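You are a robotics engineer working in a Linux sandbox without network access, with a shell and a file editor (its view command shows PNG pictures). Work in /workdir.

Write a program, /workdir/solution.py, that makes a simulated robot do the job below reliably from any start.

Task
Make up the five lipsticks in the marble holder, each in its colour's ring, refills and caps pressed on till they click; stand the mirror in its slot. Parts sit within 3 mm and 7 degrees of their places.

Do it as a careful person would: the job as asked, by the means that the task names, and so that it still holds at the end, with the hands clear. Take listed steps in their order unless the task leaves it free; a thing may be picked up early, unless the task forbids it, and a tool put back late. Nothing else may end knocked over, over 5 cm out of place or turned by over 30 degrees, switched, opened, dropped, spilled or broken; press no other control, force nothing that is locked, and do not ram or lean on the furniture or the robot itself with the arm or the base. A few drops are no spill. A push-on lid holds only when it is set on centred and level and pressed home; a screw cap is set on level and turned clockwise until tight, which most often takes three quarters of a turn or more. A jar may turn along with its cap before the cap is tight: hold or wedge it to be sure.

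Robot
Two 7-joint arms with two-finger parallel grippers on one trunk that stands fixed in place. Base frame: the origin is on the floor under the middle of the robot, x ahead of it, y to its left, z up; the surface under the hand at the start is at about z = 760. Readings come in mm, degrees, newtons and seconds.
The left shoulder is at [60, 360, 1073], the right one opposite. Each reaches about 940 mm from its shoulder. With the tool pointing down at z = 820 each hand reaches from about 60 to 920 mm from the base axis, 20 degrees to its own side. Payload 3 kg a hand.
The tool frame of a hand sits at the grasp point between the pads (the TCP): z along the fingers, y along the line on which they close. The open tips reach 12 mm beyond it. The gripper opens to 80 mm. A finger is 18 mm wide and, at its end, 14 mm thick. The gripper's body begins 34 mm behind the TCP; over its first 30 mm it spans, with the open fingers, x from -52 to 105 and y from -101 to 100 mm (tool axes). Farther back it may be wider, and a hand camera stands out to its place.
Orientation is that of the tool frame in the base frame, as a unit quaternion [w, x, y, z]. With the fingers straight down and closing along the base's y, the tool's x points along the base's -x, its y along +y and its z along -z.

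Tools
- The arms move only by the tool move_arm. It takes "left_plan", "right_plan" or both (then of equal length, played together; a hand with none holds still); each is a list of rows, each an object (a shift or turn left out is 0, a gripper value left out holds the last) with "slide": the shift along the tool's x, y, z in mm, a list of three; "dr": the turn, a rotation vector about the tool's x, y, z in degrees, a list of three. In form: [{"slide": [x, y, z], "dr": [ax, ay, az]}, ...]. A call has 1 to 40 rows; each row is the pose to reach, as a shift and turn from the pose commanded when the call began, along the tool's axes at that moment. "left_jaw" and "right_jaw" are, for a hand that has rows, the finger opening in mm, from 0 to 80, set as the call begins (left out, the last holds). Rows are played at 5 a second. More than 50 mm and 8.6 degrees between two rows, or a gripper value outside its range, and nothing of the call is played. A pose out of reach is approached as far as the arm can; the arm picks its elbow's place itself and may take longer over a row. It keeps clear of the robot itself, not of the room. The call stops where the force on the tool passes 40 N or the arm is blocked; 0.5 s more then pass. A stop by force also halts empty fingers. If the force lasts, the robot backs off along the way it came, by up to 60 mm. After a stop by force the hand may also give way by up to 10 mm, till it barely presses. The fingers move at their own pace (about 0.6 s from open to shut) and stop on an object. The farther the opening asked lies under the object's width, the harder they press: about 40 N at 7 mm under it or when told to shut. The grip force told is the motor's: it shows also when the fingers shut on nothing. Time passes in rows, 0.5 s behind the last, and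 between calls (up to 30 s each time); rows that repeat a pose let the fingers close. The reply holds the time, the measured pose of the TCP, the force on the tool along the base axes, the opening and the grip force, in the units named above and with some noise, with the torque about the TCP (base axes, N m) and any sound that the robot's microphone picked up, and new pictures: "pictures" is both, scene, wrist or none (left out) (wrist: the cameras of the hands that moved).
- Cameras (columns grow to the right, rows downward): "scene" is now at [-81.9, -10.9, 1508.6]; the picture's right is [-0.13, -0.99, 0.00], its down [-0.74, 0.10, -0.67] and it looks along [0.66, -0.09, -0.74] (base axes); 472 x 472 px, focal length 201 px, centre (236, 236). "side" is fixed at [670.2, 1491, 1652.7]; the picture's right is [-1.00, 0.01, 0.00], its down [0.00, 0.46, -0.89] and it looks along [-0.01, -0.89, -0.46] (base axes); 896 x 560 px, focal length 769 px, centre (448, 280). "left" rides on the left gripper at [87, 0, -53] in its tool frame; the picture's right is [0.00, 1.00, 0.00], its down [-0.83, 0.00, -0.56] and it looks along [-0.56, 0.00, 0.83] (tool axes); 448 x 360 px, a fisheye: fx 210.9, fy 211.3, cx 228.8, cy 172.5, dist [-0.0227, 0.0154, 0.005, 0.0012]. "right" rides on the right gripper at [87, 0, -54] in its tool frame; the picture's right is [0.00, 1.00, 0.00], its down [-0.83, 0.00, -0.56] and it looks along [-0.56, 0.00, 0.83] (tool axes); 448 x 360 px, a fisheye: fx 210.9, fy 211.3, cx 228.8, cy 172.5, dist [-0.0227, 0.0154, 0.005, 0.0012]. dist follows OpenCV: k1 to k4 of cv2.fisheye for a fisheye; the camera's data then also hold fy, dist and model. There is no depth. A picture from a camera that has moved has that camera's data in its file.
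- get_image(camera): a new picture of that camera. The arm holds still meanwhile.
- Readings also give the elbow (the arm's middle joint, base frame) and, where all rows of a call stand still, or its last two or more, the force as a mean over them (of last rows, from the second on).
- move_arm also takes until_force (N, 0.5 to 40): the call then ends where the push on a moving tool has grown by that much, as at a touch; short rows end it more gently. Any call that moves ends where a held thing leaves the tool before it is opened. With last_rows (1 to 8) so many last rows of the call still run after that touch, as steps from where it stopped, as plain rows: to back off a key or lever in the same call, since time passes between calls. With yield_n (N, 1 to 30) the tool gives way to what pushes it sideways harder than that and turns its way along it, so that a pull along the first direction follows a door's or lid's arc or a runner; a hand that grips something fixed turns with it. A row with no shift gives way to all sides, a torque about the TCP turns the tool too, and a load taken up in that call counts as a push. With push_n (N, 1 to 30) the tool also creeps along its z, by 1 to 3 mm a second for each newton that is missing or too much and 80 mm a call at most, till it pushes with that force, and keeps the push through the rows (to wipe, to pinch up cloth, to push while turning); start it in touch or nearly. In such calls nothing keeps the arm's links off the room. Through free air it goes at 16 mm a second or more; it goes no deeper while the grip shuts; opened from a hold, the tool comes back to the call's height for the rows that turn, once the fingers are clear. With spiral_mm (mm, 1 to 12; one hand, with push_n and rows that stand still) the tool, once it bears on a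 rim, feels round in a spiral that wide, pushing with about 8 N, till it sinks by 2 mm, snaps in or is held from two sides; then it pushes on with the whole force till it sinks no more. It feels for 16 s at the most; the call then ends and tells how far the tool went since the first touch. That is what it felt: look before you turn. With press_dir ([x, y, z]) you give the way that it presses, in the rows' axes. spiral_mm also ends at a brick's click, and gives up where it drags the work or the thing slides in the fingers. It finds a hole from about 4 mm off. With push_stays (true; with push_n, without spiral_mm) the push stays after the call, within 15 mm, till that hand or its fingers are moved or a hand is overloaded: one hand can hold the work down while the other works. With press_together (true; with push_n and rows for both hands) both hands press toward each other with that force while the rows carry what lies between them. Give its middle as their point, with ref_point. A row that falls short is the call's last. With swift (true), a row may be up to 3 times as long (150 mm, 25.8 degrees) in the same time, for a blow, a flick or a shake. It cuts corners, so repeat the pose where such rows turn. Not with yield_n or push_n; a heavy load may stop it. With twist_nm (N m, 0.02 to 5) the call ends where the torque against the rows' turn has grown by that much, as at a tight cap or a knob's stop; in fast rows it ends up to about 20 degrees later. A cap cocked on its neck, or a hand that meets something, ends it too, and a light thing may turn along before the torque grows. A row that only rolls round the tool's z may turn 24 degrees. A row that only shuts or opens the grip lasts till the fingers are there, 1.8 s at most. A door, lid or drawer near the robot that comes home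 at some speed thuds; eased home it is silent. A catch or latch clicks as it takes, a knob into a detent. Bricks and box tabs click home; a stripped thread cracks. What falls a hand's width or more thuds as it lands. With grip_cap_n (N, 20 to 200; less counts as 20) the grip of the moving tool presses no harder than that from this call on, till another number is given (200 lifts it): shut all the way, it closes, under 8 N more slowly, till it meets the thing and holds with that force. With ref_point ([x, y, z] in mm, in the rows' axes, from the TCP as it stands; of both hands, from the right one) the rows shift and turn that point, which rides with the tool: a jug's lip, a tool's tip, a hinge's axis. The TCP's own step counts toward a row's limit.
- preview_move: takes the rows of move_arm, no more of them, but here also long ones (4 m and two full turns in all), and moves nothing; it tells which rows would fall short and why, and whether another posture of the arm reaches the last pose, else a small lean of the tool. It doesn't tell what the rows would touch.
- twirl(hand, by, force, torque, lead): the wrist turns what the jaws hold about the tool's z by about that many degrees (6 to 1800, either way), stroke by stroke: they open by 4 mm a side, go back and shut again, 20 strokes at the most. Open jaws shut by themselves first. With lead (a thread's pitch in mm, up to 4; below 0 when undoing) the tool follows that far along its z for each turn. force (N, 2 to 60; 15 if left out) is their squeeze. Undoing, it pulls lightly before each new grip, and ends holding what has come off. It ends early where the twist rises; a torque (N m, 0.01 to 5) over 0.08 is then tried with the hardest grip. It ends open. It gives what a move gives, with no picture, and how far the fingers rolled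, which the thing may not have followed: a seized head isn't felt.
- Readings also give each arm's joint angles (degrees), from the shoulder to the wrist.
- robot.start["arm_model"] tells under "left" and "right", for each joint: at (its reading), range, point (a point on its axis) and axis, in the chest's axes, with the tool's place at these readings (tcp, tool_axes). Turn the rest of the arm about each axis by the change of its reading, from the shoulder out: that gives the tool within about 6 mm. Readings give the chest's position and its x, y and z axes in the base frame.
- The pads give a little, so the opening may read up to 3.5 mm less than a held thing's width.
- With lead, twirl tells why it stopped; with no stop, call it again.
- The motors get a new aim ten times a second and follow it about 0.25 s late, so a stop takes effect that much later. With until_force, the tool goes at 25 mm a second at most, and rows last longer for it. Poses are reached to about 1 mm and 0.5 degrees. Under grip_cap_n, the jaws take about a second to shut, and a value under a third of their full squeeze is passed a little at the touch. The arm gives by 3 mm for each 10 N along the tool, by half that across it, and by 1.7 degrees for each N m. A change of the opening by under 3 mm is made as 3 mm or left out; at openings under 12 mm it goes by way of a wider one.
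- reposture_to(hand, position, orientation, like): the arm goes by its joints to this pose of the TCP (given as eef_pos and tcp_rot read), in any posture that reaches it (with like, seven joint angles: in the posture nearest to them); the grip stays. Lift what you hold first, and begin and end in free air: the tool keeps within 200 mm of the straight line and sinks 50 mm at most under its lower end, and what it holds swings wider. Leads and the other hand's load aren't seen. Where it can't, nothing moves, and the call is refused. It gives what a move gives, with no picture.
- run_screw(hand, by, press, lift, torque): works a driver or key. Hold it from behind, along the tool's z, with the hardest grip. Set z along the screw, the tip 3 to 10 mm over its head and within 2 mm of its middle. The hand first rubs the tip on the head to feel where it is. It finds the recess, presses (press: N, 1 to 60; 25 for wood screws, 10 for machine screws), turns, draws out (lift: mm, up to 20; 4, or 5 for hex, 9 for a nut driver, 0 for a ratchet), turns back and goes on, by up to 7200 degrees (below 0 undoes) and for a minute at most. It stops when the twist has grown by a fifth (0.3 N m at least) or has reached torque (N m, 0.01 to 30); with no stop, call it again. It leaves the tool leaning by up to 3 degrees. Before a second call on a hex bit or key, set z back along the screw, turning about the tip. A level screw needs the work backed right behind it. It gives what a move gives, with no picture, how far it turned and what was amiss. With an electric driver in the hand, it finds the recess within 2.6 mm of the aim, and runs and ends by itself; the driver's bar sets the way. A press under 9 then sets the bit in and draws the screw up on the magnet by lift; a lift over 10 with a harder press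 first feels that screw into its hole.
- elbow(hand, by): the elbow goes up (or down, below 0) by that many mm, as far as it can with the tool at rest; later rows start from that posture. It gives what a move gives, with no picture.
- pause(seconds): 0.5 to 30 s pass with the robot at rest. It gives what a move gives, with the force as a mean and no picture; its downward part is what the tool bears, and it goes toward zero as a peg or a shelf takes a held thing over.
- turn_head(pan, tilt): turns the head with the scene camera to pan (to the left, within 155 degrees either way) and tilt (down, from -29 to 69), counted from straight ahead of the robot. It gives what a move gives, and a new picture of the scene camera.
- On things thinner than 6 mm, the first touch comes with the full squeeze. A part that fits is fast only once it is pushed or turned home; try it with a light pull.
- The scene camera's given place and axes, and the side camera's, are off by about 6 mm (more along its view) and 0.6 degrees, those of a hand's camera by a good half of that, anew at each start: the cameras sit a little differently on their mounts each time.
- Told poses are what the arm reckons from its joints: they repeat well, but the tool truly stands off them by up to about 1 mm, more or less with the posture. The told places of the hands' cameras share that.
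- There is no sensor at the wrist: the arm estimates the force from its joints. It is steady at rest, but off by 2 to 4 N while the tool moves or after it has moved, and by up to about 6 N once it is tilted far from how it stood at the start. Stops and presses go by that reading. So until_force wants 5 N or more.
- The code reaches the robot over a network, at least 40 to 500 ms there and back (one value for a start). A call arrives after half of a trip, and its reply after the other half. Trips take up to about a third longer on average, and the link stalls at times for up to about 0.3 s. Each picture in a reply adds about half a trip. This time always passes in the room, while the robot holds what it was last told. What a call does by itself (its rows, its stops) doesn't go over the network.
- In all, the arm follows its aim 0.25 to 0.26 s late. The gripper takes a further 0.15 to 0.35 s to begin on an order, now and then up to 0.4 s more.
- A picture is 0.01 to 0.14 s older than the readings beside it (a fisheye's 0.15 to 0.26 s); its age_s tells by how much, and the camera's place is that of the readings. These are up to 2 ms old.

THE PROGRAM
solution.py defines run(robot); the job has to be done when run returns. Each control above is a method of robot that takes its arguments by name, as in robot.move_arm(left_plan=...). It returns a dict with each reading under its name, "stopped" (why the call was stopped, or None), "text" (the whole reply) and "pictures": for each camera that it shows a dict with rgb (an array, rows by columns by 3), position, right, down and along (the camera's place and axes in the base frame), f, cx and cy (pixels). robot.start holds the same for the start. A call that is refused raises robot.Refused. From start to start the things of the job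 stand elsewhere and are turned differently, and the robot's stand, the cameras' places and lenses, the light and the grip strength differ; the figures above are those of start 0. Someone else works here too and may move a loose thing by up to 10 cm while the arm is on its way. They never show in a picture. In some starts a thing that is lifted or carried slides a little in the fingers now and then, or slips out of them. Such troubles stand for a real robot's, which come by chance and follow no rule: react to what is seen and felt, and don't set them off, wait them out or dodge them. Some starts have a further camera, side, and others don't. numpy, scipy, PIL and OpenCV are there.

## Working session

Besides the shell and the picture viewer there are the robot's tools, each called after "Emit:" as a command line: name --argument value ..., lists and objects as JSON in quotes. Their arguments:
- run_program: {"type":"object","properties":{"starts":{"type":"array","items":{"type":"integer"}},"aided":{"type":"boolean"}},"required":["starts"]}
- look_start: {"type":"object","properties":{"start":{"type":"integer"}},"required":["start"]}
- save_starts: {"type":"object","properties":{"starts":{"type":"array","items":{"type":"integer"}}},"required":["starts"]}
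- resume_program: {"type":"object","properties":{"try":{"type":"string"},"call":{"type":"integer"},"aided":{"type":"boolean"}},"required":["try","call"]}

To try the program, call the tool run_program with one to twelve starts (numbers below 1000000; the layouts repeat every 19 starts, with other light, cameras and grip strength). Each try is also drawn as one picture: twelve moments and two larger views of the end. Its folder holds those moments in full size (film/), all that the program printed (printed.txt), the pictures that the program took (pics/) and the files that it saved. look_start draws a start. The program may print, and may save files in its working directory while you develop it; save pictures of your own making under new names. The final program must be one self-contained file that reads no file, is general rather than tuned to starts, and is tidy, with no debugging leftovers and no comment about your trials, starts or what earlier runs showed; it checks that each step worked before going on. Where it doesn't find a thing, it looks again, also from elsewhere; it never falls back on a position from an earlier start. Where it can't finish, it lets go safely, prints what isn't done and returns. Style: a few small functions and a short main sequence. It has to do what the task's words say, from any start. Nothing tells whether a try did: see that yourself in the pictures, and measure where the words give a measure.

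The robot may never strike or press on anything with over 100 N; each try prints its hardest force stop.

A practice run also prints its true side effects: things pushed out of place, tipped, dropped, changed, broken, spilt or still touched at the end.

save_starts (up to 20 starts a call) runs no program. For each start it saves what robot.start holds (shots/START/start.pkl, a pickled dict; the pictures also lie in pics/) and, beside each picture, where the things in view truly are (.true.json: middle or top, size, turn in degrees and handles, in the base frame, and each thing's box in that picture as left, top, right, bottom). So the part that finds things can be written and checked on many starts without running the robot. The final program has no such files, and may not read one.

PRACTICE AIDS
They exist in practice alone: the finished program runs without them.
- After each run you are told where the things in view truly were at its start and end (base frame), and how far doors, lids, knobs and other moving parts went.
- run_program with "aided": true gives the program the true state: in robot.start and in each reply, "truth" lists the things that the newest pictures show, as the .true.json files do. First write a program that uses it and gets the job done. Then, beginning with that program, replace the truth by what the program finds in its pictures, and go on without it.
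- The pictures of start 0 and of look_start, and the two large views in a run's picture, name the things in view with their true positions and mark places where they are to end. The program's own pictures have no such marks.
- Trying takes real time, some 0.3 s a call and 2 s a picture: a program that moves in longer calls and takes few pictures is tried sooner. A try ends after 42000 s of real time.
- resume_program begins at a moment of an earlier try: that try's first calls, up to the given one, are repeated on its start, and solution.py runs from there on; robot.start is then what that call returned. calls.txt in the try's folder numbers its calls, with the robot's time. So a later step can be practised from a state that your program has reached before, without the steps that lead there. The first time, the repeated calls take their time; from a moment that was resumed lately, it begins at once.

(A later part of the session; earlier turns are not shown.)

```bash
cd /workdir && cat src/e_scene.py; sed -n 1,135p src/i_job.py
```

```text
# ---------------------------------------------------------------- the scene

HOLDER_HALF = np.array([117.5, 42.5])
VOXEL = 4.0
PLOT = grid(np.arange(160, 1000, VOXEL), np.arange(-1000, 1000, VOXEL), [0])[:, :, 0]
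LEVELS = np.arange(TABLE + 3, 1100, 2 * VOXEL)
FAR, LOW_THINGS = 15.0, 19.0
RANGES = (130, 200, 320, 450)  # how far around a tray parts are searched for, at each level of search


def floor_masks(view, trays):
    """Three maps: the valid pixels, those that show the table, a tray or a known thing, and those that may show a shadow too."""
    def blur(image, width):
        return cv2.GaussianBlur(image.astype(np.float32), (0, 0), width)
    rays = view.eye.rays @ view.axes
    spots = view.origin + rays * (TABLE - view.origin[2]) / np.minimum(rays[..., 2:], -0.05)
    known = np.any([view.free == 0] + [depth_in(tray, spots) > -5 for tray in trays], 0)
    off = np.linalg.norm(blur(view.chroma, 1) - WOOD, axis=-1)
    wood = (off < 0.08) & (view.valid > 0)
    light = view.light - np.median(view.light[wood])
    wood &= light > -0.4
    # Wood gets redder in the shade; what is both redder and lighter than the wood around it is something else.
    rosy = blur(view.chroma[..., 0] + 0.12 * light, 1.2)
    for _ in range(2):
        wood &= rosy < blur(rosy * wood, 25) / (blur(wood, 25) + 1e-6) + 0.045
    shade = (off < 0.14) & (light > -0.95) & (light < -0.1)
    return np.dstack([view.valid, view.valid * (known | wood), view.valid * (known | wood | shade)])


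def flatness(views, cells):
    """How well the views agree on a pattern at the table's height, up to 1."""
    blur, spots, total, energy, weights = ndimage.gaussian_filter, at_level(cells, TABLE + 3), 0, 0, 0
    for view in views:
        weight, light = ndimage.minimum_filter(view.sample(view.free, spots), 3), view.sample(blur(view.light, 0.8), spots)
        detail = light - blur(light * weight, 2.5) / (blur(weight, 2.5) + 1e-6)
        total, energy, weights = total + weight * detail, energy + weight * detail ** 2, weights + weight
    shared = blur((total ** 2 - energy) / np.maximum(weights - 1, 1), 2.2)
    return (weights > 2.5) * shared / (blur(energy, 2.2) + 0.003 * weights + 1e-6)


def clutter_heights(views, cells, trays):
    """How high unknown things may reach over each cell: up to where the views see the floor past them."""
    masks = [floor_masks(view, trays) for view in views]
    seen, free, shaded = np.moveaxis([sum(view.sample(mask, at_level(cells, z)) for view, mask in zip(views, masks))
                                      for z in LEVELS[LEVELS < 1040]], -1, 0)
    solid, height = free < 0.4 + 0.12 * seen, LEVELS[:len(seen), None, None] - TABLE
    rooted = ndimage.binary_opening(solid & (np.cumsum(~solid, 0) <= 2) & (seen > 0.5), np.ones((2, 2, 2)))
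    rooted = np.max(rooted * height, 0) * rooted[0]
    # Tall things may overhang within their footprint, and of mirror-like things only the top shows.
    nearby = ndimage.grey_dilation(ndimage.grey_opening(rooted, 3), (5, 21))
    tops = ndimage.binary_opening(solid & (seen > 3.5) & (height < 100), np.ones((1, 3, 3)))
    tops = np.max(tops * height, 0) * (ndimage.maximum_filter(rooted, 21) < 200)
    heights = np.where(nearby > 130, np.maximum(np.minimum(nearby, 4 * rooted), tops),
                       np.maximum(rooted, tops) * (flatness(views, cells) < 0.42))
    low = (shaded[:2].sum(0) < 0.45 * seen[:2].sum(0)) & (seen[0] > 1.5)
    return np.maximum(ndimage.grey_opening(heights, 5), LOW_THINGS * low)


def gaps_around(tops):
    """At each level and cell, the distance from things with these tops (below nil: within them)."""
    def across(mask):
        return VOXEL * cv2.distanceTransform(mask.astype(np.uint8), cv2.DIST_L2, cv2.DIST_MASK_PRECISE).clip(0, 99)
    outside = np.array([across(tops < z) for z in LEVELS])
    drops = (LEVELS - LEVELS[0]).astype(np.float32)[:, None, None]
    return np.array([np.hypot(outside[:i + 1], drops[i::-1]).min(0)
                     - np.minimum(across(tops >= z), 2 * VOXEL * (1 + np.maximum(tops - z, 0) // (2 * VOXEL)))
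                     for i, z in enumerate(LEVELS)], np.float32)


class Scene:
    """What is known of the things on the table."""

    def __init__(self):
        self.holder = self.middle = self.mirror = None
        self.trays, self.stands = {}, {}
        self.parts, self.tried, self.surveys, self.refusals, self.search = [], [], 0, 0, 0
        # Parts in the holder and those that clicked there, each as kind and colour.
        self.placed, self.clicked, self.mirror_placed = [], [], False
        self.heights, self.clutter = np.zeros(PLOT.shape[:2]), np.full((len(LEVELS), *PLOT.shape[:2]), FAR, np.float32)

    def side_of(self, point):
        return "left" if point[1] > self.middle[1] else "right"

    def in_holder(self, point):
        return depth_in(self.holder, at_height(point, 0), HOLDER_HALF) > 0

    def due(self, kind):
        """The colours whose lipsticks need a part of this kind next."""
        return [colour for colour in COLOURS if sum(name[1] == colour for name in self.placed) == list(PROFILES).index(kind)]

    def unclicked(self, kind):
        """The colours whose lipsticks end in a part of this kind that isn't pressed home."""
        return [colour for name, colour in self.placed if name == kind != "case" and (kind, colour) not in self.clicked]

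    def tries_at(self, part):
        """The tool's axes in the earlier tries at a part where it is now."""
        return [axes for spot, axes in self.tried if np.linalg.norm(spot - part.centre) < 8]

    def seat(self, kind, colour):
        """The part as it is to sit in the holder."""
        ring = place(self.holder, RINGS)[list(COLOURS).index(colour)]
        return Part(kind, colour, at_height(ring, SEATS[kind] + PROFILES[kind][-1][1] / 2), UP)

    def slot(self):
        """The mirror's pose in the holder."""
        return np.array([*place(self.holder, [[0, SLOT_ROW, 0]])[0, :2], self.holder[2], HOLE_FLOOR, 0])

    def hide_fixtures(self, views):
        """Leave the holder, what sits in it and the mirror out of these views."""
        for view in views:
            view.free = view.valid.copy()
            hide(view, place(self.holder, grid([-112, 112], [-32, 12], [HOLDER_TOP]).reshape(-1, 3)))
            if self.mirror is not None:
                hide(view, mirror_outline(self.mirror))
        for kind, colour in self.placed:
            hide_part(views, self.seat(kind, colour), 2)

    def map_clutter(self, views, sign, extent):
        """Renew the map of all other things on one side of the table, up to so far from its middle."""
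        for view in views:
            hide(view, place(self.holder, grid(*[[-h - 2, h + 2] for h in HOLDER_HALF], [TABLE, HOLDER_TOP]).reshape(-1, 3)))
        for part in self.parts:
            hide_part(views, part, 3)
        side = abs(sign * (PLOT[0, :, 1] - self.middle[1]) - extent / 2) < extent / 2
        self.heights[:, side] = clutter_heights(views, PLOT[:, side], self.trays.values())
        self.heights *= np.all([depth_in(tray, PLOT) < -6 for tray in self.trays.values()], 0)
        self.heights *= PLOT[..., 0] > min(tray[0] for tray in self.trays.values()) - TRAY_HALF[0] - 45
        self.heights *= depth_in(self.holder, PLOT, HOLDER_HALF) < -12
        self.clutter = gaps_around(TABLE + np.where(self.heights > 150, 285, self.heights))

    def clutter_gap(self, points):
        index = (points - PLOT[0, 0] - LEVELS[0] * UP) / [VOXEL, VOXEL, 2 * VOXEL]
        return ndimage.map_coordinates(self.clutter, np.moveaxis(index[..., [2, 0, 1]], -1, 0), order=1, mode="nearest")

    def blocks(self):
        """The upright fixtures: pose, half sizes, corner radius and top of each."""
        yield self.holder, HOLDER_HALF, 0, HOLDER_TOP
        for side, tray in self.trays.items():
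            yield from ((at_height(spot, 0), (9, 9), 9, STAND_TOP) for spot in place(tray, self.stands[side]))
        if self.mirror is not None:
            yield self.mirror, (MIRROR_HALF, 2.5), 0, self.mirror[3] + MIRROR_HEIGHT
            yield self.mirror, (45, 9), 0, MIRROR_STAND_TOP

    def without(self, part):
        scene = copy.copy(self)
        scene.parts = [other for other in self.parts if other is not part]
        return scene

    def gap(self, points):
        """The distance of these points from the nearest known thing above the floor, up to FAR."""
        flat = points.reshape(-1, 3)
        gaps = np.full(len(flat), FAR)

        def add(centre, reach, top, gap):
            near = np.flatnonzero(flat[:, 2] < top + FAR)
            near = near[np.hypot(*(flat[near, :2] - centre[:2]).T) < reach + FAR]
            gaps[near] = np.minimum(gaps[near], gap(flat[near]))
        for tray in self.trays.values():
            add(tray, 154, TRAY_RIM,
                lambda p: beyond(np.maximum(-depth_in(tray, p, corner=0), depth_in(tray, p) - 4), p[:, 2] - TRAY_RIM))
        for pose, half, corner, top in self.blocks():
            add(pose, np.hypot(*half), top, lambda p: beyond(-depth_in(pose, p, half, corner), p[:, 2] - top))
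        for part in self.parts + [self.seat(*name) for name in self.placed]:
            add(part.centre, 30, part.centre[2] + half_height(part.kind, part.axis[2]), part.gap)
        return gaps.reshape(points.shape[:-1])

    def identify(self, kind):
        """The loose parts of one kind, by the colour that each must have."""
        colours = [colour for colour in COLOURS if (kind, colour) not in self.placed]
        parts = [part for part in self.parts if part.kind == kind]

        def misfit(part, colour):
            hue = (bearing(part.chroma) - bearing(COLOURS[colour])) / 9
            purity = np.log(max(part.chroma[0], 0.01) / (COLOURS[colour][0] + 0.04)) / 0.16
            doubt = max(1 - part.quality / (0.4 if abs(part.axis[2]) > 0.9 else 0.6), 0)
            return hue ** 2 + purity ** 2 + 25 * doubt
        cost = [[misfit(part, colour) for part in parts] + [18] * 5 for colour in colours]
        found = {colours[i]: parts[j] for i, j in zip(*linear_sum_assignment(cost)) if j < len(parts)}
        for colour, part in found.items():
            part.colour = colour
        return found


# ---------------------------------------------------------------- picking and passing

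def hover_over(plan):
    return at_height(plan.position - 30 * plan.axes[:, 2], max(plan.position[2] + 85, 875)), plan.axes


def feel_to(arm, position, slack, step=5):
    """Go on gently to a position; true if the hand comes that near to it before it meets something twice."""
    return any(arm.move(position, step=step, until_force=7) or np.linalg.norm(arm.position - position) < slack for _ in range(2))


def rise(arm, back=0):
    """Draw the hand back along its fingers, then straight up."""
    if back:
        arm.shift(-back * arm.axes[:, 2], 8)
    arm.move(at_height(arm.position, max(arm.position[2], arm.transit)), step=20)


def holds(arm, part, slack=1.5):
    return arm.grips(2 * part.radius - 3.2, 2 * part.radius + slack)


def check_load(arm):
    if not holds(arm, arm.held, 40):
        raise Trouble(f"the {arm.held} slipped")


def reach_down(arm, position, axes, opening, way=-UP):
    """Bring the fingers down to a pose, for the last stretch along a way, or back off where they meet something."""
    near = position - 22 * way
    arm.go(at_height(near, arm.position[2]), axes, step=12, hold=1, jaw=opening)
    if not (feel_to(arm, near, 1) and feel_to(arm, position, 3, 2.5)):
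        rise(arm, 8)
        raise Trouble("the fingers met something")


def accept(scene, plan):
    """Refuse a tight plan, since a new look may show a better one; with each refusal a tighter one will do."""
    if plan.score < max(POOR - 2 * scene.refusals, WORST):
        scene.refusals += 1
        raise Trouble(f"there is no room for the fingers at the {plan.part}")


def approach(scene, plan):
    """Look closely at the part, plan anew for where it really is and bring the fingers there."""
    arm, part, before = plan.arm, plan.part, copy.copy(plan.part)
    if not sight_part(scene, look_twice(scene, arm, *hover_over(plan)), part) and len(scene.tries_at(part)) < 2:
        scene.tried.append((part.centre, plan.axes))
        raise Trouble(f"the {part} isn't where it was")
    if plan.use == "pushed":
        plan = replace(plan, position=plan.position + part.centre - before.centre)
        plan.score = min(plan.score, -np.linalg.norm(part.centre - before.centre))
    else:
        plan = plan_grasp(scene, arm, part, plan.use, plan if part.axis @ before.axis > 0 else None)
    dbg('grasp', plan.row, plan.score, plan.position, *yaw_and_lean(plan.axes), plan.opening)
    scene.tried.append((part.centre, plan.axes))
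    accept(scene, plan)
    if angle_between(arm.axes, plan.axes) > 5:
        travel(scene, arm, *hover_over(plan))
    if not arm.reaches((plan.position, plan.axes)):
        raise Trouble(f"the {part} can't be reached that way")
    reach_down(arm, plan.position, plan.axes, plan.opening, -UP if plan.use == "pushed" else plan.axes[:, 2])
    return plan


def pick(scene, plan):
    """Take a part and lift it."""
    arm, part, plan = plan.arm, plan.part, approach(scene, plan)
    arm.set_jaw(0)
    if not holds(arm, part, 40 if plan.use == "moved" else 1.5):
        arm.set_jaw(plan.opening)
        rise(arm, 22)
        raise Trouble(f"the fingers missed the {part}")
    arm.held = arm.centred(part)
    scene.parts.remove(part)
    scene.refusals = 0
    rise(arm, 22)
    check_load(arm)


def push(scene, plan):
    """Push a lying part to where it can be grasped."""
    arm, plan = plan.arm, approach(scene, plan)
    feel_to(arm, arm.position + plan.stroke, 0, 2.5)
    arm.shift(-3 * unit(plan.stroke), 3)
    rise(arm)
    survey(scene, arm)


def sight_load(giver, taker, part):
    """The part in the giver's fingers as the taker's camera sees it from two sides."""
    spot, lean = part.point(part.length + 45), lean_of(-part.axis)
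    views = [taker.look(spot, attitude(yaw, lean), 80) for yaw in (-90 * taker.sign, 0)]
    for view, finger in itertools.product(views, np.split(in_base(*giver.pose, fingers(giver.opening - 2)), 2)):
        hide(view, finger)
    patch = Patch(views, part.colour, part.centre, 1.0, least=0)
    found = patch.fit_free(part, np.eye(3), np.cross([giver.axes[:, 1]], part.axis))
    dbg('in giver', (found.centre - part.centre) @ giver.axes, (found.axis - part.axis) @ giver.axes, found.quality)
    note('giver', giver)
    if found.quality < 0.25:
        raise Trouble(f"the {part} doesn't show in the fingers")
    giver.held = found.carried(giver.pose, TOOL)
    return found


def pass_over(scene, giver, taker):
    """Hand a part that is held by its lower end to the other hand, which takes it along its axis."""
    lean = np.degrees(np.arccos(-giver.held.axis[2])) / 2
    spot = at_height(scene.middle * [1, 0.5, 1], 880 + 101 * np.sin(np.radians(lean)) - 35 * np.cos(np.radians(lean)))
    travel(scene, giver, spot, attitude(90 * taker.sign, (0, taker.sign * lean)))
    check_load(giver)
    part = giver.load
    travel(scene, taker, part.point(part.length + 110), attitude(-90 * taker.sign, lean_of(-part.axis)))
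    part = sight_load(giver, taker, part)
    pad_top = ((in_base(*giver.pose, PAD) - part.point(0)) @ part.axis).max()
    tips = max(GRIPS[part.kind][2], pad_top + 1.5)
    if tips > GRIPS[part.kind][1] - 4:
        raise Trouble(f"the {part} sits too deep in the fingers")
    if part.axis @ giver.axes[:, 2] < -0.07:
        raise Trouble(f"the {part} has swung so far in the fingers that the hands would meet")
    pitch = reaching_pitch(scene, taker, part)
    position = part.point(tips + 12 + 9 * np.sin(np.radians(pitch)))
    axes = attitude(0, lean_of(-part.axis)) @ turn([0, pitch, 0])
    taker.go(position + 45 * part.axis, axes, step=12, hold=1, jaw=2 * part.radius + 9)
    taker.move(position + 30 * part.axis, axes, step=8)
    arrived = taker.move(position, step=4, until_force=7)
    if arrived:
        taker.set_jaw(0)
    if not (arrived and holds(taker, part)):
        taker.set_jaw(2 * part.radius + 9)
        taker.shift(70 * part.axis, 10)
        raise Trouble(f"the {taker.side} hand didn't get the {part}")
    taker.held, giver.held = taker.centred(part), None
```

```bash
cd /workdir && export OMP_NUM_THREADS=1 OPENBLAS_NUM_THREADS=1; ls -d runs/*_start{8,27,46,65,84,103,122} 2>/dev/null; ls runs/030_start103 | head -20; cat dev_tail.py; cat dev_restore.py; grep -n "orange refill" runs/030_start103/log.txt | head -30
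```

```text
runs/007_start8
runs/013_start8
runs/020_start27
runs/023_start46
runs/027_start65
runs/028_start84
runs/030_start103
runs/036_start122
calls.txt
dump.pkl
film
film.png
log.txt
pics
printed.txt
solution.py


# ---- development only
import pickle as _pickle, time as _time, traceback as _tb
np.set_printoptions(suppress=True, linewidth=200)
_LOG = open('log.txt', 'w')
def dbg(*a):
    print(*[np.round(x, 2) if isinstance(x, (np.ndarray, float, np.floating)) else x for x in a], file=_LOG, flush=True)
class _Spy:
    def __init__(s, robot): s._r = robot; s.start = robot.start; s.Refused = robot.Refused; s.n = 0; s.pics = []
    def __getattr__(s, name):
        def call(**k):
            r = getattr(s._r, name)(**k); s.n += 1
            extra = [l for l in r['text'].split('\n') if l and not l.startswith(('left_', 'right_', 'chest', 'head', 'clock', 'left joints', 'right joints', 'pictures', 'stops so'))]
            o = {a: v for a, v in k.items() if 'plan' not in a and a != 'pictures'}
            line = [f'  #{s.n}', name if name != 'move_arm' else '', f"t{r.get('clock')}"]
            for side in ('left', 'right'):
                if (side + '_plan' in k or k.get('hand') == side) and side + '_eef_pos' in r:
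                    line += [side[0], len(k.get(side + '_plan', [])), r[side + '_eef_pos'], 'F', r[side + '_contact_force'], 'w', r[side + '_opening'], r[side + '_finger_force'], 'q', np.round(r[side + '_joint angles']).astype(int)]
            for side, p in (r.get('pictures') or {}).items():
                s.pics.append(dict(p, side=side, call=s.n, opening=r.get(side + '_opening'), tcp=r.get(side + '_eef_pos'), rot=r.get(side + '_tcp_rot'))); line.append(f'pic{len(s.pics)-1}')
            dbg(*line, o or '', *[e.replace('the force on the tool changed by as much as was asked; the commanded pose now lies on the row', 'touch')[:160] for e in extra])
            return r
        return call
def snapshot(scene, arms):
    d = {k: v for k, v in vars(scene).items() if k != 'clutter'}
    d['parts'] = [dict(vars(p)) for p in scene.parts]; d['heights'] = scene.heights.astype(np.float16)
    d['placed'] = list(scene.placed); d['clicked'] = list(scene.clicked); d['stands'] = dict(scene.stands); d['tried'] = list(scene.tried); d['trays'] = dict(scene.trays)
    STATE.setdefault('scenes', []).append(d); dbg('snapshot', len(STATE['scenes']) - 1)
    for a in arms.values(): STATE[a.side] = (a.eye.mount, a.eye.white)
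def note(tag, arm, **more):
    STATE.setdefault('notes', []).append(dict(more, tag=tag, side=arm.side, pic=len(arm.robot.pics) - 1, pose=arm.pose, opening=arm.opening, held=arm.held and dict(vars(arm.held))))
_run = run
STATE = {}
def run(robot):
    spy = _Spy(robot); t = _time.process_time()
    try: _run(spy)
    except Exception:
        dbg(_tb.format_exc()); print('CRASH', _tb.format_exc().splitlines()[-1])
    finally:
        dbg('cpu', _time.process_time() - t)
        _pickle.dump(dict(pics=spy.pics, state=STATE), open('dump.pkl', 'wb'))


def restore(robot, name, index):
    import pickle
    state = pickle.load(open(f'/workdir/runs/{name}/dump.pkl', 'rb'))['state']
    scene, arms = Scene(), {side: Arm(robot, side) for side in ("left", "right")}
    vars(scene).update(state['scenes'][index])
    scene.parts = [Part(**p) for p in scene.parts]
    scene.mirror = np.array([*scene.mirror[:3], 765, 0])
    scene.heights = scene.heights.astype(float)
    if scene.heights.shape[1] == 380: scene.heights = np.pad(scene.heights, ((0, 0), (50, 70)))
    scene.clutter = gaps_around(TABLE + np.where(scene.heights > 150, 285, scene.heights))
    for side, arm in arms.items():
        arm.eye.mount, arm.eye.white = state[side]
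    return scene, arms
225:  option orange refill passed -61.13
264:  option orange refill passed -61.13
315:  option orange refill passed -61.13
318:  option orange refill moved -4.69
344:  option orange refill passed -61.13
396:  option orange refill passed -61.13
398:  option orange refill moved -4.69
484:  option orange refill passed -61.13
485:  option orange refill moved -4.69
486:  option orange refill pushed -2.75
487:== orange refill pushed right -2.75 [-9.83  4.61  0.  ]
493:sight orange refill [ 357.51 -523.44  768.2 ] [0.41 0.91 0.  ] moved [-0.54 -0.94  0.  ] q 0.82 0.94 0.88 0.91
519:  option orange refill passed -62.42
520:  option orange refill moved -5.04
521:  option orange refill pushed -2.74
522:== orange refill pushed right -2.74 [-10.02   4.65   0.  ]
527:sight orange refill [ 355.29 -522.25  768.2 ] [0.42 0.91 0.  ] moved [-0.72 -1.09  0.  ] q 0.84 0.93 0.8 0.86
552:    orange refill [ 359.4 -522.8  768.2] [0.44 0.9  0.  ] 0.83 [ 0.61 -0.46]
553:  option orange refill passed -66.86
554:  option orange refill moved -18.11
555:  option orange refill pushed -3.58
556:== orange refill pushed right -3.58 [-13.24   6.46   0.  ]
563:sight orange refill [ 358.99 -524.02  768.2 ] [0.43 0.9  0.  ] moved [-0.46 -1.17  0.  ] q 0.83 0.92 0.86 0.88
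589:  option orange refill passed -69.38
590:  option orange refill moved -3.61
591:== orange refill moved right -3.61 None
598:sight orange refill [ 350.3  -520.06  768.2 ] [0.42 0.91 0.  ] moved [-1.15 -1.6   0.  ] q 0.81 0.93 0.85 0.89
616:  option orange refill passed -5.21
617:  option orange refill moved -1.11
618:== orange refill moved right -1.11 None
```

```bash
cd /workdir && sed -n 135,460p src/i_job.py
```

```text
    taker.held, giver.held = taker.centred(part), None
    giver.set_jaw(2 * part.radius + 16)
    giver.shift(-70 * giver.axes[:, 2], 15)
    park(scene, giver)


def put_down(scene, arm):
    """Set the held part down at a clear place on a tray."""
    position, axes = plan_rest(scene, arm)
    travel(scene, arm, at_height(position, CARRY), axes)
    arm.go(position + 55 * UP, axes, step=12)
    if feel_to(arm, position + 6 * UP, 1):
        arm.move(position - 3 * UP, step=1, until_force=7)
    scene.parts.append(arm.load)
    arm.set_jaw(arm.opening + 10)
    arm.held = None
    rise(arm, 22)


# ---------------------------------------------------------------- fitting

# How far above its place each part first meets something, and how near to its place it has to get before it is pressed.
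FITS = {"case": (18, 6.5), "refill": (10, 4.5), "cap": (48, 9)}
TAPS = sorted(grid(np.arange(-3, 4), np.arange(-2, 3), [0]).reshape(-1, 3) * 0.9, key=lambda t: np.hypot(t[0], 1.5 * t[1]))[:25]


def lower_into(arm, home, axes, depth, slack, step=1.5, taps=25):
    """Lower what the hand holds by the last depth to its home pose, tapping around where it meets a rim. True if it went in."""
    for z in (20, 13, 6):
        arm.go(home + (depth + z) * UP, axes, step=10)
    for tap in TAPS[1:taps + 1]:
        arm.move(at_height(arm.position, home[2] - slack - 2), step=step, until_force=7)
        dbg('tap', (arm.position - home) @ axes * [1, 1, -1], arm.force, arm.opening)
        if not arm.clicked and (not arm.grips(2.5, 80) or arm.position[2] < home[2] - slack - 1):
            break
        if arm.clicked or arm.position[2] < home[2] + slack:
            return True
        aside = at_level(home + axes @ tap - arm.position, 0)
        arm.shift(6 * UP, 3)
        arm.shift(aside)
    arm.shift((depth + 20) * UP, 6)
    return False


def press(arm):
    """Press down in steps until a click is heard, the force gets large or the fingers slide."""
    start, pressed = arm.position[2], 0
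    while not arm.clicked and arm.force[2] < 30 and arm.position[2] > start - 4 and pressed < 25:
        arm.shift(-2.5 * UP, 1.5, hold=2)
        pressed += 2.5
    dbg('pressed', pressed, arm.position[2] - start, arm.force, arm.clicked)
    arm.shift(max(pressed - start + arm.position[2], 0) * UP, 4)


def press_from_above(arm, seat):
    """Press a cap home by its top, or a refill by its sleeve's shoulder, with the fingertips."""
    top, opening = (28, 13.5) if seat.kind == "refill" else (seat.length, 0)
    arm.shift((seat.point(top)[2] + 18 - arm.position[2]) * UP, 6)
    arm.set_jaw(opening)
    arm.shift(-10 * UP, 1.5, until_force=7)
    press(arm)
    arm.set_jaw(2 * seat.radius + 9)


def press_home(scene, arm, seat):
    """Press the part that the hand holds in its place till it clicks, let go of it and see that it stays."""
    if seat.kind != "case":
        press(arm)
    arm.set_jaw(arm.opening + 9)
    arm.held = None
    if seat.kind != "case" and not arm.clicked:
        press_from_above(arm, seat)
    name = seat.kind, seat.colour
    scene.clicked += [name] * arm.clicked
    scene.placed += [name] * (name not in scene.placed)
    rise(arm)
    dbg('seated', str(seat), arm.clicked)
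    if name not in read_holder(scene, arm):
        raise Trouble(f"the {seat} doesn't show in the holder")


def insert(scene, arm):
    """Put the held part into its place in the holder."""
    held = arm.held
    if abs(arm.angles[2]) > 2 * TWISTED:
        park(scene, arm)
    arm.lift_elbow()
    aim_at_holder(scene, arm, lambda: plan_seating(scene, arm, held))
    check_load(arm)
    sight_held(arm)
    arm.clicked = False
    if not lower_into(arm, *plan_seating(scene, arm, held), *FITS[held.kind]):
        raise Trouble(f"the {held} doesn't go in")
    press_home(scene, arm, scene.seat(held.kind, held.colour))


def press_again(scene, arms, kind, colour):
    """Take hold of a part that stands in its place without having clicked, and press it home."""
    arm = free_arm(scene, arms, scene.seat(kind, colour).centre)
    held = Part(kind, colour, (GRIPS[kind][2] + 12 - PROFILES[kind][-1][1] / 2) * UP, -UP)
    reach_down(arm, *aim_at_holder(scene, arm, lambda: plan_seating(scene, arm, held)), 2 * held.radius + 9)
    arm.clicked = False
    arm.set_jaw(0)
    press_home(scene, arm, scene.seat(kind, colour))
    if not arm.clicked:
        raise Trouble(f"the {held} doesn't click")


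def take_mirror(arm, mirror):
    reach_down(arm, *mirror_grasp(arm, mirror), 20)
    arm.set_jaw(0)
    if not arm.grips(2.5, 7):
        arm.set_jaw(20)
        raise Trouble("the fingers missed the mirror")
    arm.has_mirror = True
    arm.shift(25 * UP, 4)


def steady_mirror(arm):
    """Leave the mirror so little play that it can't tip, let it settle and draw the fingers off it."""
    arm.set_jaw(9)
    arm.move(hold=6)
    arm.shift(30 * UP, 3)
    rise(arm)


def bear_down(arm, position, force):
    """Press down toward a position with up to this force and ease off. True if the hand met something."""
    if not arm.move(position, step=1.5, until_force=force):
        return True
    short = arm.position[2] - position[2]
    arm.shift(short * UP, 4)
    return short > 4


def set_mirror(arm, slot, rim):
    """Lower the mirror into a slot whose rim is at that height and let go of it. True if it went in."""
    home, axes = mirror_grasp(arm, slot)
    depth = rim - slot[3]
    # A press on the rim beside the slot squares the mirror in the fingers and tells how low it hangs.
    beside = home + depth * UP + 6.3 * heading(slot[2] + 90)
    arm.go(beside + 26 * UP, axes, step=10, hold=1)
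    if not (bear_down(arm, beside - 14 * UP, 22) and arm.grips(2.5, 7)):
        rise(arm)
        raise Trouble("the mirror doesn't meet the slot's rim")
    drop, arm.clicked = arm.position[2] - rim, False
    arm.shift(6 * UP, 3, hold=2, pictures="wrist")
    home = at_height(home - sight_held_mirror(arm, drop) * axes[:, 0], slot[3] + drop)
    if not lower_into(arm, home, axes, depth, 3, step=0.75, taps=13):
        return False
    arm.has_mirror = False
    steady_mirror(arm)
    return True


def insert_mirror(scene, arm):
    """Put the held mirror into its slot in the holder."""
    for _ in range(3):
        aim_at_holder(scene, arm, lambda: mirror_grasp(arm, scene.slot()))
        if set_mirror(arm, scene.slot(), HOLDER_TOP):
            scene.mirror = scene.slot()
            return
    raise Trouble("the mirror doesn't go in")


def return_mirror(scene, arm):
    """Put the held mirror back where it was taken from."""
    position, axes = mirror_grasp(arm, scene.mirror)
    travel(scene, arm, at_height(position, TRANSIT), axes)
    if not set_mirror(arm, scene.mirror, HOLDER_TOP if scene.in_holder(scene.mirror) else MIRROR_STAND_TOP):
        raise Trouble("the mirror doesn't go back")


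# ---------------------------------------------------------------- the job

ATTEMPTS, MOVES = 10, 30  # for each step of the job, and for each attempt at a kind of part


def free_arm(scene, arms, point):
    """The arm on a point's side, with the other one out of its way."""
    for arm in arms.values():
        if arm.side != scene.side_of(point) or arm.twisted:
            park(scene, arm)
    return arms[scene.side_of(point)]


def get_ready(scene, arms):
    """Calibrate both cameras and find everything."""
    for arm in arms.values():
        spot = np.array([480, 330 * arm.sign, HIGH])
        arm.go(at_height(arm.position, HIGH))
        arm.go(spot, attitude(0))
        arm.untwist(spot, attitude(0))
    for arm, other in itertools.permutations(arms.values()):
        arm.eye.mount = np.zeros(6)
        find_holder(scene, arm)
        scene.middle = scene.holder
        park(scene, other)
        calibrate_eye(scene, arm)
        survey(scene, arm)


def fit_next(scene, arms, kind):
    """Bring one part of a kind into the holder, or to where it is easier to take."""
    plan = choose(scene, arms, kind)
    dbg('==', str(plan.part), plan.use, plan.arm.side, plan.score, plan.stroke)
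    snapshot(scene, arms)
    accept(scene, plan)
    arm = free_arm(scene, arms, plan.part.centre)
    if plan.use == "pushed":
        return push(scene, plan)
    pick(scene, plan)
    if plan.use == "moved":
        put_down(scene, arm)
    elif plan.use == "passed":
        taker = arms["left" if arm.side == "right" else "right"]
        pass_over(scene, arm, taker)
        insert(scene, taker)
    else:
        insert(scene, arm)


def fit_all(scene, arms, kind):
    """Fit the parts of one kind that are still to go in."""
    for _ in range(MOVES):
        if scene.due(kind):
            fit_next(scene, arms, kind)
    for colour in scene.unclicked(kind):
        press_again(scene, arms, kind, colour)


def stand_mirror(scene, arms):
    """Bring the mirror into its slot, anew where it sits crooked, and nudge it upright where it leans."""
    if scene.mirror is None:
        raise Trouble("the mirror doesn't show")
    dbg('== mirror')
    snapshot(scene, arms)
    arm = free_arm(scene, arms, scene.mirror)
    for _ in range(6):
        mirror = sight_mirror(scene, arm)
        if mirror[4] or not scene.in_holder(mirror):
            take_mirror(arm, mirror)
            insert_mirror(scene, arm)
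            continue
        position, axes = aim_at_holder(scene, arm, lambda: mirror_grasp(arm, scene.slot()))
        scene.mirror_placed = abs(at_height(mirror - scene.slot(), 0) @ axes[:, 1]) < 2
        if scene.mirror_placed:
            return
        reach_down(arm, position + 8 * UP, axes, 27)
        steady_mirror(arm)
    raise Trouble("the mirror doesn't show upright in its slot")


def clear_hands(scene, arms):
    """Set down what the hands hold and take them out of the way."""
    for arm in sorted(arms.values(), key=lambda arm: bool(arm.held or arm.has_mirror)):
        rise(arm)
        if arm.position[2] < arm.transit - 10:
            arm.shift(80 * arm.outward(arm.position) + 40 * UP, 10)
            arm.reposture(at_height(arm.position, HIGH), attitude(-90 * arm.sign))
        if arm.held and holds(arm, arm.held, 40):
            put_down(scene, arm)
        if arm.has_mirror and arm.grips(2.5, 7):
            return_mirror(scene, arm)
        arm.held, arm.has_mirror = None, False
        park(scene, arm)


def let_go(arm):
    """Lower what the hand still holds till it rests on something, and open the fingers."""
    if arm.held or arm.has_mirror:
        with contextlib.suppress(Trouble):
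            feel_to(arm, at_height(arm.position, TABLE), 0)
            arm.set_jaw(arm.opening + 10)
            arm.held, arm.has_mirror = None, False
            rise(arm)


def recover(scene, arms):
    """Empty both hands and look at everything anew."""
    clear_hands(scene, arms)
    seen = []
    for arm in arms.values():
        seen += read_holder(scene, arm)
        park(scene, arm)
    scene.clicked = [(kind, colour) for kind, colour in scene.clicked if ("case", colour) in seen]
    scene.placed = list(dict.fromkeys(seen + scene.clicked))
    scene.search = max(scene.search, 1)
    for arm in arms.values():
        survey(scene, arm)


def persist(step, scene, arms, *details, look_anew=True):
    """Do a step of the job; after each trouble look at everything anew and go on with it."""
    scene.search = 0
    for attempt in range(ATTEMPTS):
        try:
            if attempt and look_anew:
                recover(scene, arms)
            step(scene, arms, *details)
            return True
        except Trouble as trouble:
            dbg('TROUBLE', trouble)
            print(f"Trouble: {trouble}.")
    return False


def report(scene):
    undone = [f"the {colour} {kind} isn't in" for kind in PROFILES for colour in COLOURS if (kind, colour) not in scene.placed]
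    undone += [f"the {colour} {kind} didn't click" for kind in PROFILES for colour in scene.unclicked(kind)]
    undone += ["the mirror isn't in its slot"] * (not scene.mirror_placed)
    print(f"Not done: {'; '.join(undone)}." if undone else "The five lipsticks are made up and the mirror is in its slot.")


def run(robot):
    scene, arms = Scene(), {side: Arm(robot, side) for side in ("left", "right")}
    if persist(get_ready, scene, arms, look_anew=False):
        for kind in PROFILES:
            persist(fit_all, scene, arms, kind)
        persist(stand_mirror, scene, arms)
        persist(clear_hands, scene, arms, look_anew=False)
    for arm in arms.values():
        let_go(arm)
    report(scene)
```

```bash
cd /workdir && export OMP_NUM_THREADS=1 OPENBLAS_NUM_THREADS=1; for r in 023_start46 027_start65 028_start84 030_start103; do echo $r; grep -n "== orange refill\|sight orange refill" runs/$r/log.txt | head -20; done; sed -n 484,660p runs/030_start103/log.txt | grep -v "^    " | cut -c1-230 | grep -v "pic[0-9]* *$" | head -90
```

```text
023_start46
570:== orange refill pushed right -2.63 [-9.37  4.4   0.  ]
576:sight orange refill [ 358.01 -524.86  768.2 ] [0.42 0.91 0.  ] moved [-0.55 -2.07  0.  ] q 0.79 0.93 0.81 0.87
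604:== orange refill moved right -3.95 None
610:sight orange refill [ 352.79 -524.44  768.2 ] [0.41 0.91 0.  ] moved [ 0.37 -2.13  0.  ] q 0.79 0.91 0.89 0.9
627:== orange refill passed right -1.3 None
632:sight orange refill [ 461.71 -407.39  773.2 ] [0.91 0.41 0.  ] moved [ 4.21  0.91 -0.59] q 0.79 0.87 0.83 0.85
027_start65
559:== orange refill pushed right -2.6 [-9.45  4.32  0.  ]
565:sight orange refill [ 358.42 -524.15  768.2 ] [0.41 0.91 0.  ] moved [-0.92 -1.34  0.  ] q 0.83 0.94 0.87 0.9
593:== orange refill moved right -3.68 None
599:sight orange refill [ 352.33 -521.68  768.2 ] [0.4  0.92 0.  ] moved [-0.15 -0.33  0.  ] q 0.84 0.94 0.86 0.9
618:== orange refill passed right -2.79 None
625:sight orange refill [ 422.67 -452.84  773.2 ] [ 0.9  -0.44  0.  ] moved [-0.11 -0.52 -1.08] q 0.84 0.88 0.82 0.85
028_start84
528:== orange refill pushed right -2.75 [-9.66  4.28  0.  ]
534:sight orange refill [ 357.26 -523.87  768.2 ] [0.4  0.92 0.  ] moved [-0.88 -0.44  0.  ] q 0.79 0.94 0.86 0.9
563:== orange refill pushed right -3.6 [-16.69   7.74   0.  ]
568:sight orange refill [ 360.13 -525.54  768.2 ] [0.43 0.91 0.  ] moved [-0.33 -0.41  0.  ] q 0.81 0.94 0.87 0.9
599:== orange refill pushed right -3.79 [ 0.96 11.02  0.  ]
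604:sight orange refill [ 351.54 -522.55  768.2 ] [0.41 0.91 0.  ] moved [-1.37 -0.59  0.  ] q 0.77 0.92 0.91 0.92
632:== orange refill moved right -4.26 None
638:sight orange refill [ 351.94 -522.5   768.2 ] [0.44 0.9  0.  ] moved [-1.01 -1.01  0.  ] q 0.79 0.93 0.87 0.9
657:== orange refill passed right -3.02 None
665:sight orange refill [ 423.52 -451.62  773.2 ] [ 0.9  -0.43  0.  ] moved [ 0.97 -0.07  0.08] q 0.79 0.89 0.8 0.84
030_start103
487:== orange refill pushed right -2.75 [-9.83  4.61  0.  ]
493:sight orange refill [ 357.51 -523.44  768.2 ] [0.41 0.91 0.  ] moved [-0.54 -0.94  0.  ] q 0.82 0.94 0.88 0.91
522:== orange refill pushed right -2.74 [-10.02   4.65   0.  ]
527:sight orange refill [ 355.29 -522.25  768.2 ] [0.42 0.91 0.  ] moved [-0.72 -1.09  0.  ] q 0.84 0.93 0.8 0.86
556:== orange refill pushed right -3.58 [-13.24   6.46   0.  ]
563:sight orange refill [ 358.99 -524.02  768.2 ] [0.43 0.9  0.  ] moved [-0.46 -1.17  0.  ] q 0.83 0.92 0.86 0.88
591:== orange refill moved right -3.61 None
598:sight orange refill [ 350.3  -520.06  768.2 ] [0.42 0.91 0.  ] moved [-1.15 -1.6   0.  ] q 0.81 0.93 0.85 0.89
618:== orange refill moved right -1.11 None
625:sight orange refill [ 422.65 -451.52  773.2 ] [ 0.9  -0.44  0.  ] moved [0.34 0.29 0.1 ] q 0.81 0.92 0.77 0.84
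642:== orange refill passed right -1.71 None
647:sight orange refill [ 426.15 -423.19  773.2 ] [-0.78  0.62  0.  ] moved [0.88 4.67 0.2 ] q 0.81 0.9 0.82 0.85
  option orange refill passed -61.13
  option orange refill moved -4.69
  option orange refill pushed -2.75
== orange refill pushed right -2.75 [-9.83  4.61  0.  ]
snapshot 11
  #337  t781.5 l 13 [460.2, 300.5, 1078.2] F [-0.4, 0.4, -0.3] w 79.5 0.1 q [  8 -25   1 144   1  62 -82] 
  #338  t784.0 r 9 [402.5, -499.9, 1030.3] F [-1.8, 1.1, -1.1] w 79.8 0.1 q [-32 -29   9 154   5  55 -62] pic81 {'right_jaw': 80.0}
  #339  t787.0 r 11 [406.4, -500.3, 1030.7] F [-0.6, -1.2, -3.5] w 79.8 0.0 q [-45 -35  23 158  21  48   6] 
  #340  t789.0 r 7 [404.9, -500.7, 875.2] F [-0.4, -2.3, -0.9] w 79.8 0.1 q [-46  -8  28 166  22  14   6] pic82 {'right_jaw': 80.0}
sight orange refill [ 357.51 -523.44  768.2 ] [0.41 0.91 0.  ] moved [-0.54 -0.94  0.  ] q 0.82 0.94 0.88 0.91
grasp [ -1.29  -8.48 315.47   4.91   2.86   0.49 -89.71] -2.75 [ 406.96 -501.25  790.67] -44.53 [ 8.48 -1.29] 80.0
  #341 preview_move tNone  every row is in reach
  #342  t790.5 r 2 [407.1, -500.8, 875.2] F [-0.5, -1.3, -1.7] w 79.8 0.1 q [-46  -8  28 165  21  14   6] {'right_jaw': 80.0}
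  #343  t793.7 r 13 [406.6, -502.3, 811.9] F [-1.0, -0.6, 0.1] w 79.8 0.0 q [-42   8  16 164  -6  -1  25] {'until_force': 7}
  #344  t796.1 r 9 [406.4, -500.6, 791.5] F [-2.3, -1.1, -1.5] w 79.8 0.0 q [-33  13   8 163  -7  -5  26] {'until_force': 7}
  #345  t797.7 r 5 [397.3, -496.1, 792.3] F [0.4, -1.1, 1.8] w 79.8 0.3 q [-32  12   7 165  -6  -6  26] {'until_force': 7}
  #346  t798.5 r 1 [399.9, -497.7, 791.7] F [-1.8, -1.1, -1.7] w 79.8 0.0 q [-33  13   8 165  -7  -5  26] 
  #347  t800.8 r 7 [399.2, -496.8, 920.0] F [-2.2, 0.5, -2.1] w 79.8 0.0 q [-54 -21  38 165  33  27  -1] 
  #348  t801.8 r 2 [400.0, -498.0, 979.1] F [-2.2, -0.1, -0.1] w 79.8 0.1 q [-53 -32  34 163  31  41   0] {'right_jaw': 80.0}
  #357  t827.7 r 2 [473.3, -70.3, 1039.6] F [-2.4, 0.5, -2.4] w 79.8 0.0 q [-37 -15  69 129  17  58  13] 
  #358  t830.5 r 11 [463.1, -418.3, 1080.7] F [-0.8, 0.6, -1.2] w 79.8 0.0 q [ -26  -26   16  143    8   62 -105] 
tray [ 473.05 -420.86   -1.19] 0.69
mirror [ 529.24 -423.26   89.07  765.      0.  ] 0.4

  option orange refill passed -62.42
  option orange refill moved -5.04
  option orange refill pushed -2.74
== orange refill pushed right -2.74 [-10.02   4.65   0.  ]
snapshot 12
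  #359  t844.9 r 8 [384.2, -506.7, 1030.3] F [-2.7, -0.1, -0.2] w 79.8 0.1 q [-38 -33  14 156   9  56 -81] pic91 {'right_jaw': 80.0}
  #360  t847.6 r 10 [386.4, -508.5, 1030.4] F [-1.8, -0.9, -1.4] w 79.8 0.0 q [-53 -37  28 157  24  55 -13] 
  #361  t849.6 r 7 [386.1, -508.4, 875.1] F [-1.1, -1.1, -2.1] w 79.8 0.2 q [-54 -10  34 166  24  20 -12] pic92 {'right_jaw': 80.0}
sight orange refill [ 355.29 -522.25  768.2 ] [0.42 0.91 0.  ] moved [-0.72 -1.09  0.  ] q 0.84 0.93 0.8 0.86
grasp [  0.52  -4.84 329.68   4.87   3.05   0.65 -46.94] -2.74 [ 386.88 -508.31  787.29] -30.32 [4.84 0.52] 46.94
  #362 preview_move tNone  every row is in reach
  #363  t851.0 r 2 [387.2, -508.3, 875.5] F [-2.6, -0.8, -2.2] w 46.8 0.2 q [-54 -10  34 166  24  20 -12] {'right_jaw': 46.939740036259806}
  #364  t854.4 r 14 [385.8, -508.2, 808.2] F [-2.4, -1.6, -1.7] w 46.8 0.0 q [-54   8  26 165  -9   4  10] {'until_force': 7}
  #365  t856.9 r 9 [386.9, -508.7, 788.2] F [-2.4, -0.8, -2.2] w 46.8 0.0 q [-43  13  13 164 -15   0  15] {'until_force': 7}
  #366  t858.5 r 5 [377.8, -504.1, 789.7] F [0.9, -0.7, 2.6] w 46.6 0.1 q [-42  12  12 166 -15  -1  15] {'until_force': 7}
  #367  t859.3 r 1 [380.1, -505.3, 789.1] F [0.2, -1.2, 1.3] w 46.6 0.1 q [-43  12  13 165 -15  -1  15] 
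  #368  t861.3 r 7 [380.0, -504.9, 918.6] F [-0.5, -0.9, -2.1] w 46.8 0.1 q [-62 -25  44 165  36  34 -20] 
  #369  t862.4 r 2 [379.8, -505.3, 980.6] F [-1.2, 2.2, -1.4] w 79.8 0.0 q [-61 -36  39 162  34  48 -20] {'right_jaw': 80.0}
  #378  t887.4 r 2 [465.7, -68.9, 1039.9] F [-3.0, 0.0, -3.8] w 79.8 0.1 q [-48 -33  76 129  36  65  11] 
  #379  t890.5 r 12 [461.8, -418.5, 1078.7] F [-1.4, 2.5, -1.3] w 79.8 0.1 q [ -34  -27   24  143   12   63 -109] 
tray [ 473.07 -420.93   -1.25] 0.7
mirror [ 529.23 -422.52   89.19  765.      0.  ] 0.38

  option orange refill passed -66.86
  option orange refill moved -18.11
  option orange refill pushed -3.58
== orange refill pushed right -3.58 [-13.24   6.46   0.  ]
snapshot 13
  #380  t908.2 r 5 [393.7, -496.9, 979.7] F [0.7, 1.2, -1.6] w 79.8 0.1 q [ -42  -27   22  159   13   47 -101] 
  #381  t909.9 r 5 [394.5, -496.1, 901.3] F [-1.2, 1.0, -2.0] w 79.8 0.2 q [-43 -14  24 163  10  30 -98] pic101 {'right_jaw': 80.0}
  #382  t911.5 r 4 [394.0, -495.9, 1009.7] F [-1.7, -1.6, -3.0] w 79.8 0.0 q [ -42  -30   20  157   12   53 -100] 
  #383  t914.3 r 11 [396.1, -497.5, 1009.9] F [-1.2, -0.1, -3.4] w 79.8 0.0 q [ -25  -31    2  160    5   46 -175] 
  #384  t915.6 r 3 [395.1, -496.2, 974.9] F [-2.1, 0.5, -1.2] w 79.8 0.1 q [ -24  -27    2  163    5   38 -175] pic102 {'right_jaw': 80.0}
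sight orange refill [ 358.99 -524.02  768.2 ] [0.43 0.9  0.  ] moved [-0.46 -1.17  0.  ] q 0.83 0.92 0.86 0.88
grasp [ -0.29  -5.73 148.86   4.36   1.73   0.12  74.58] -3.58 [ 396.6  -497.62  787.49] 148.86 [ 5.73 -0.29] 74.58
  #385 preview_move tNone  every row is in reach
  #386  t917.5 r 2 [396.9, -498.0, 975.1] F [-2.2, -1.0, -2.6] w 74.8 0.0 q [ -25  -27    2  163    4   39 -175] {'right_jaw': 74.57532922146325}
  #387  t924.9 r 34 [396.8, -497.2, 809.4] F [-1.8, -0.3, -1.8] w 74.8 0.0 q [ -24    7    4  164   14    3 -182] {'until_force': 7}
  #388  t927.3 r 9 [396.6, -497.6, 787.5] F [-1.1, 0.6, -3.0] w 74.8 0.0 q [ -27   13    7  163   15   -1 -184] {'until_force': 7}
  #389  t929.2 r 6 [384.5, -491.8, 788.2] F [-1.2, -0.6, -1.0] w 74.8 0.1 q [ -28   12    9  166   15   -3 -184] {'until_force': 7}
  #390  t930.0 r 1 [385.5, -492.8, 786.7] F [-2.9, 0.2, -1.7] w 74.8 0.1 q [ -29   12    9  165   15   -2 -184] 
  #391  t932.0 r 7 [385.8, -493.3, 921.2] F [-0.6, -0.6, -3.3] w 74.8 0.1 q [ -26  -20    4  168    7   28 -176] 
  #392  t933.6 r 2 [386.0, -493.0, 979.8] F [-0.7, -0.2, -2.8] w 79.8 0.1 q [ -27  -30    5  164    6   40 -176] {'right_jaw': 80.0}
  #401  t955.8 r 2 [499.3, -76.1, 1040.5] F [-2.0, 0.3, -2.7] w 79.8 0.1 q [-25  -4  57 126   4  56  20] 
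  #402  t958.6 r 11 [463.2, -418.5, 1079.1] F [-1.3, 0.5, -2.0] w 79.8 0.0 q [ -21  -26   12  143    6   62 -103] 
tray [ 473.21 -421.02   -1.41] 0.68
mirror [ 529.15 -423.03   89.04  765.      0.  ] 0.44

  option orange refill passed -69.38
  option orange refill moved -3.61
== orange refill moved right -3.61 None
snapshot 14
  #403  t972.1 r 16 [363.4, -514.1, 1031.1] F [-0.9, 0.2, -1.6] w 79.8 0.0 q [-50 -38  23 158  16  59 -10] 
  #404  t973.5 r 4 [363.4, -513.8, 969.4] F [-2.2, -0.2, -2.3] w 79.8 0.0 q [-50 -31  26 163  17  47 -10] pic111 {'right_jaw': 80.0}
  #405  t974.5 r 1 [363.5, -514.0, 979.7] F [-2.6, 0.8, -3.6] w 79.8 0.1 q [-50 -32  25 162  17  49 -10] 
  #406  t977.3 r 11 [356.4, -510.6, 979.7] F [-2.2, -0.6, -0.9] w 79.8 0.0 q [-70 -46  57 162  21  53  73] 
  #407  t978.9 r 5 [356.4, -510.3, 875.6] F [-2.4, 0.5, -1.6] w 79.8 0.1 q [-86 -31  78 166  21  31  80] pic112 {'right_jaw': 80.0}
sight orange refill [ 350.3  -520.06  768.2 ] [0.42 0.91 0.  ] moved [-1.15 -1.6   0.  ] q 0.81 0.93 0.85 0.89
grasp [272.26  68.82  22.19  10.04  -5.22   3.96] -3.71 [ 350.31 -520.96  778.23] -109.46 [-10.94 -18.27] 25.81
  #408 preview_move tNone  every row is in reach
  #409  t982.7 r 2 [354.2, -514.2, 875.4] F [-0.6, 0.6, -1.3] w 26.0 0.0 q [-86 -31  79 165  20  31  79] {'right_jaw': 25.808316994808614}
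  #410  t986.5 r 16 [355.0, -513.6, 799.0] F [-0.4, 1.0, -1.1] w 26.0 0.0 q [-121  -27  115  164   20   15   84] {'until_force': 7}
  #411  t989.2 r 10 [350.7, -521.4, 778.6] F [-2.4, -1.3, -1.0] w 26.0 0.1 q [-132  -28  125  163   22   10   82] {'until_force': 7}
  #412  t991.2 r 5 [350.1, -521.3, 778.2] F [-2.2, -1.6, -0.3] w 15.0 29.1 q [-132  -28  126  163   22   10   82] {'right_jaw': 0.0}
  #413  t992.4 r 3 [354.5, -514.1, 798.8] F [0.7, -1.5, -3.3] w 15.0 29.3 q [-122  -27  115  164   20   15   83] 
  #414  t993.9 r 4 [353.7, -514.5, 870.1] F [-0.6, -1.1, -1.7] w 15.0 29.5 q [-88 -30  80 166  20  30  80] 
```

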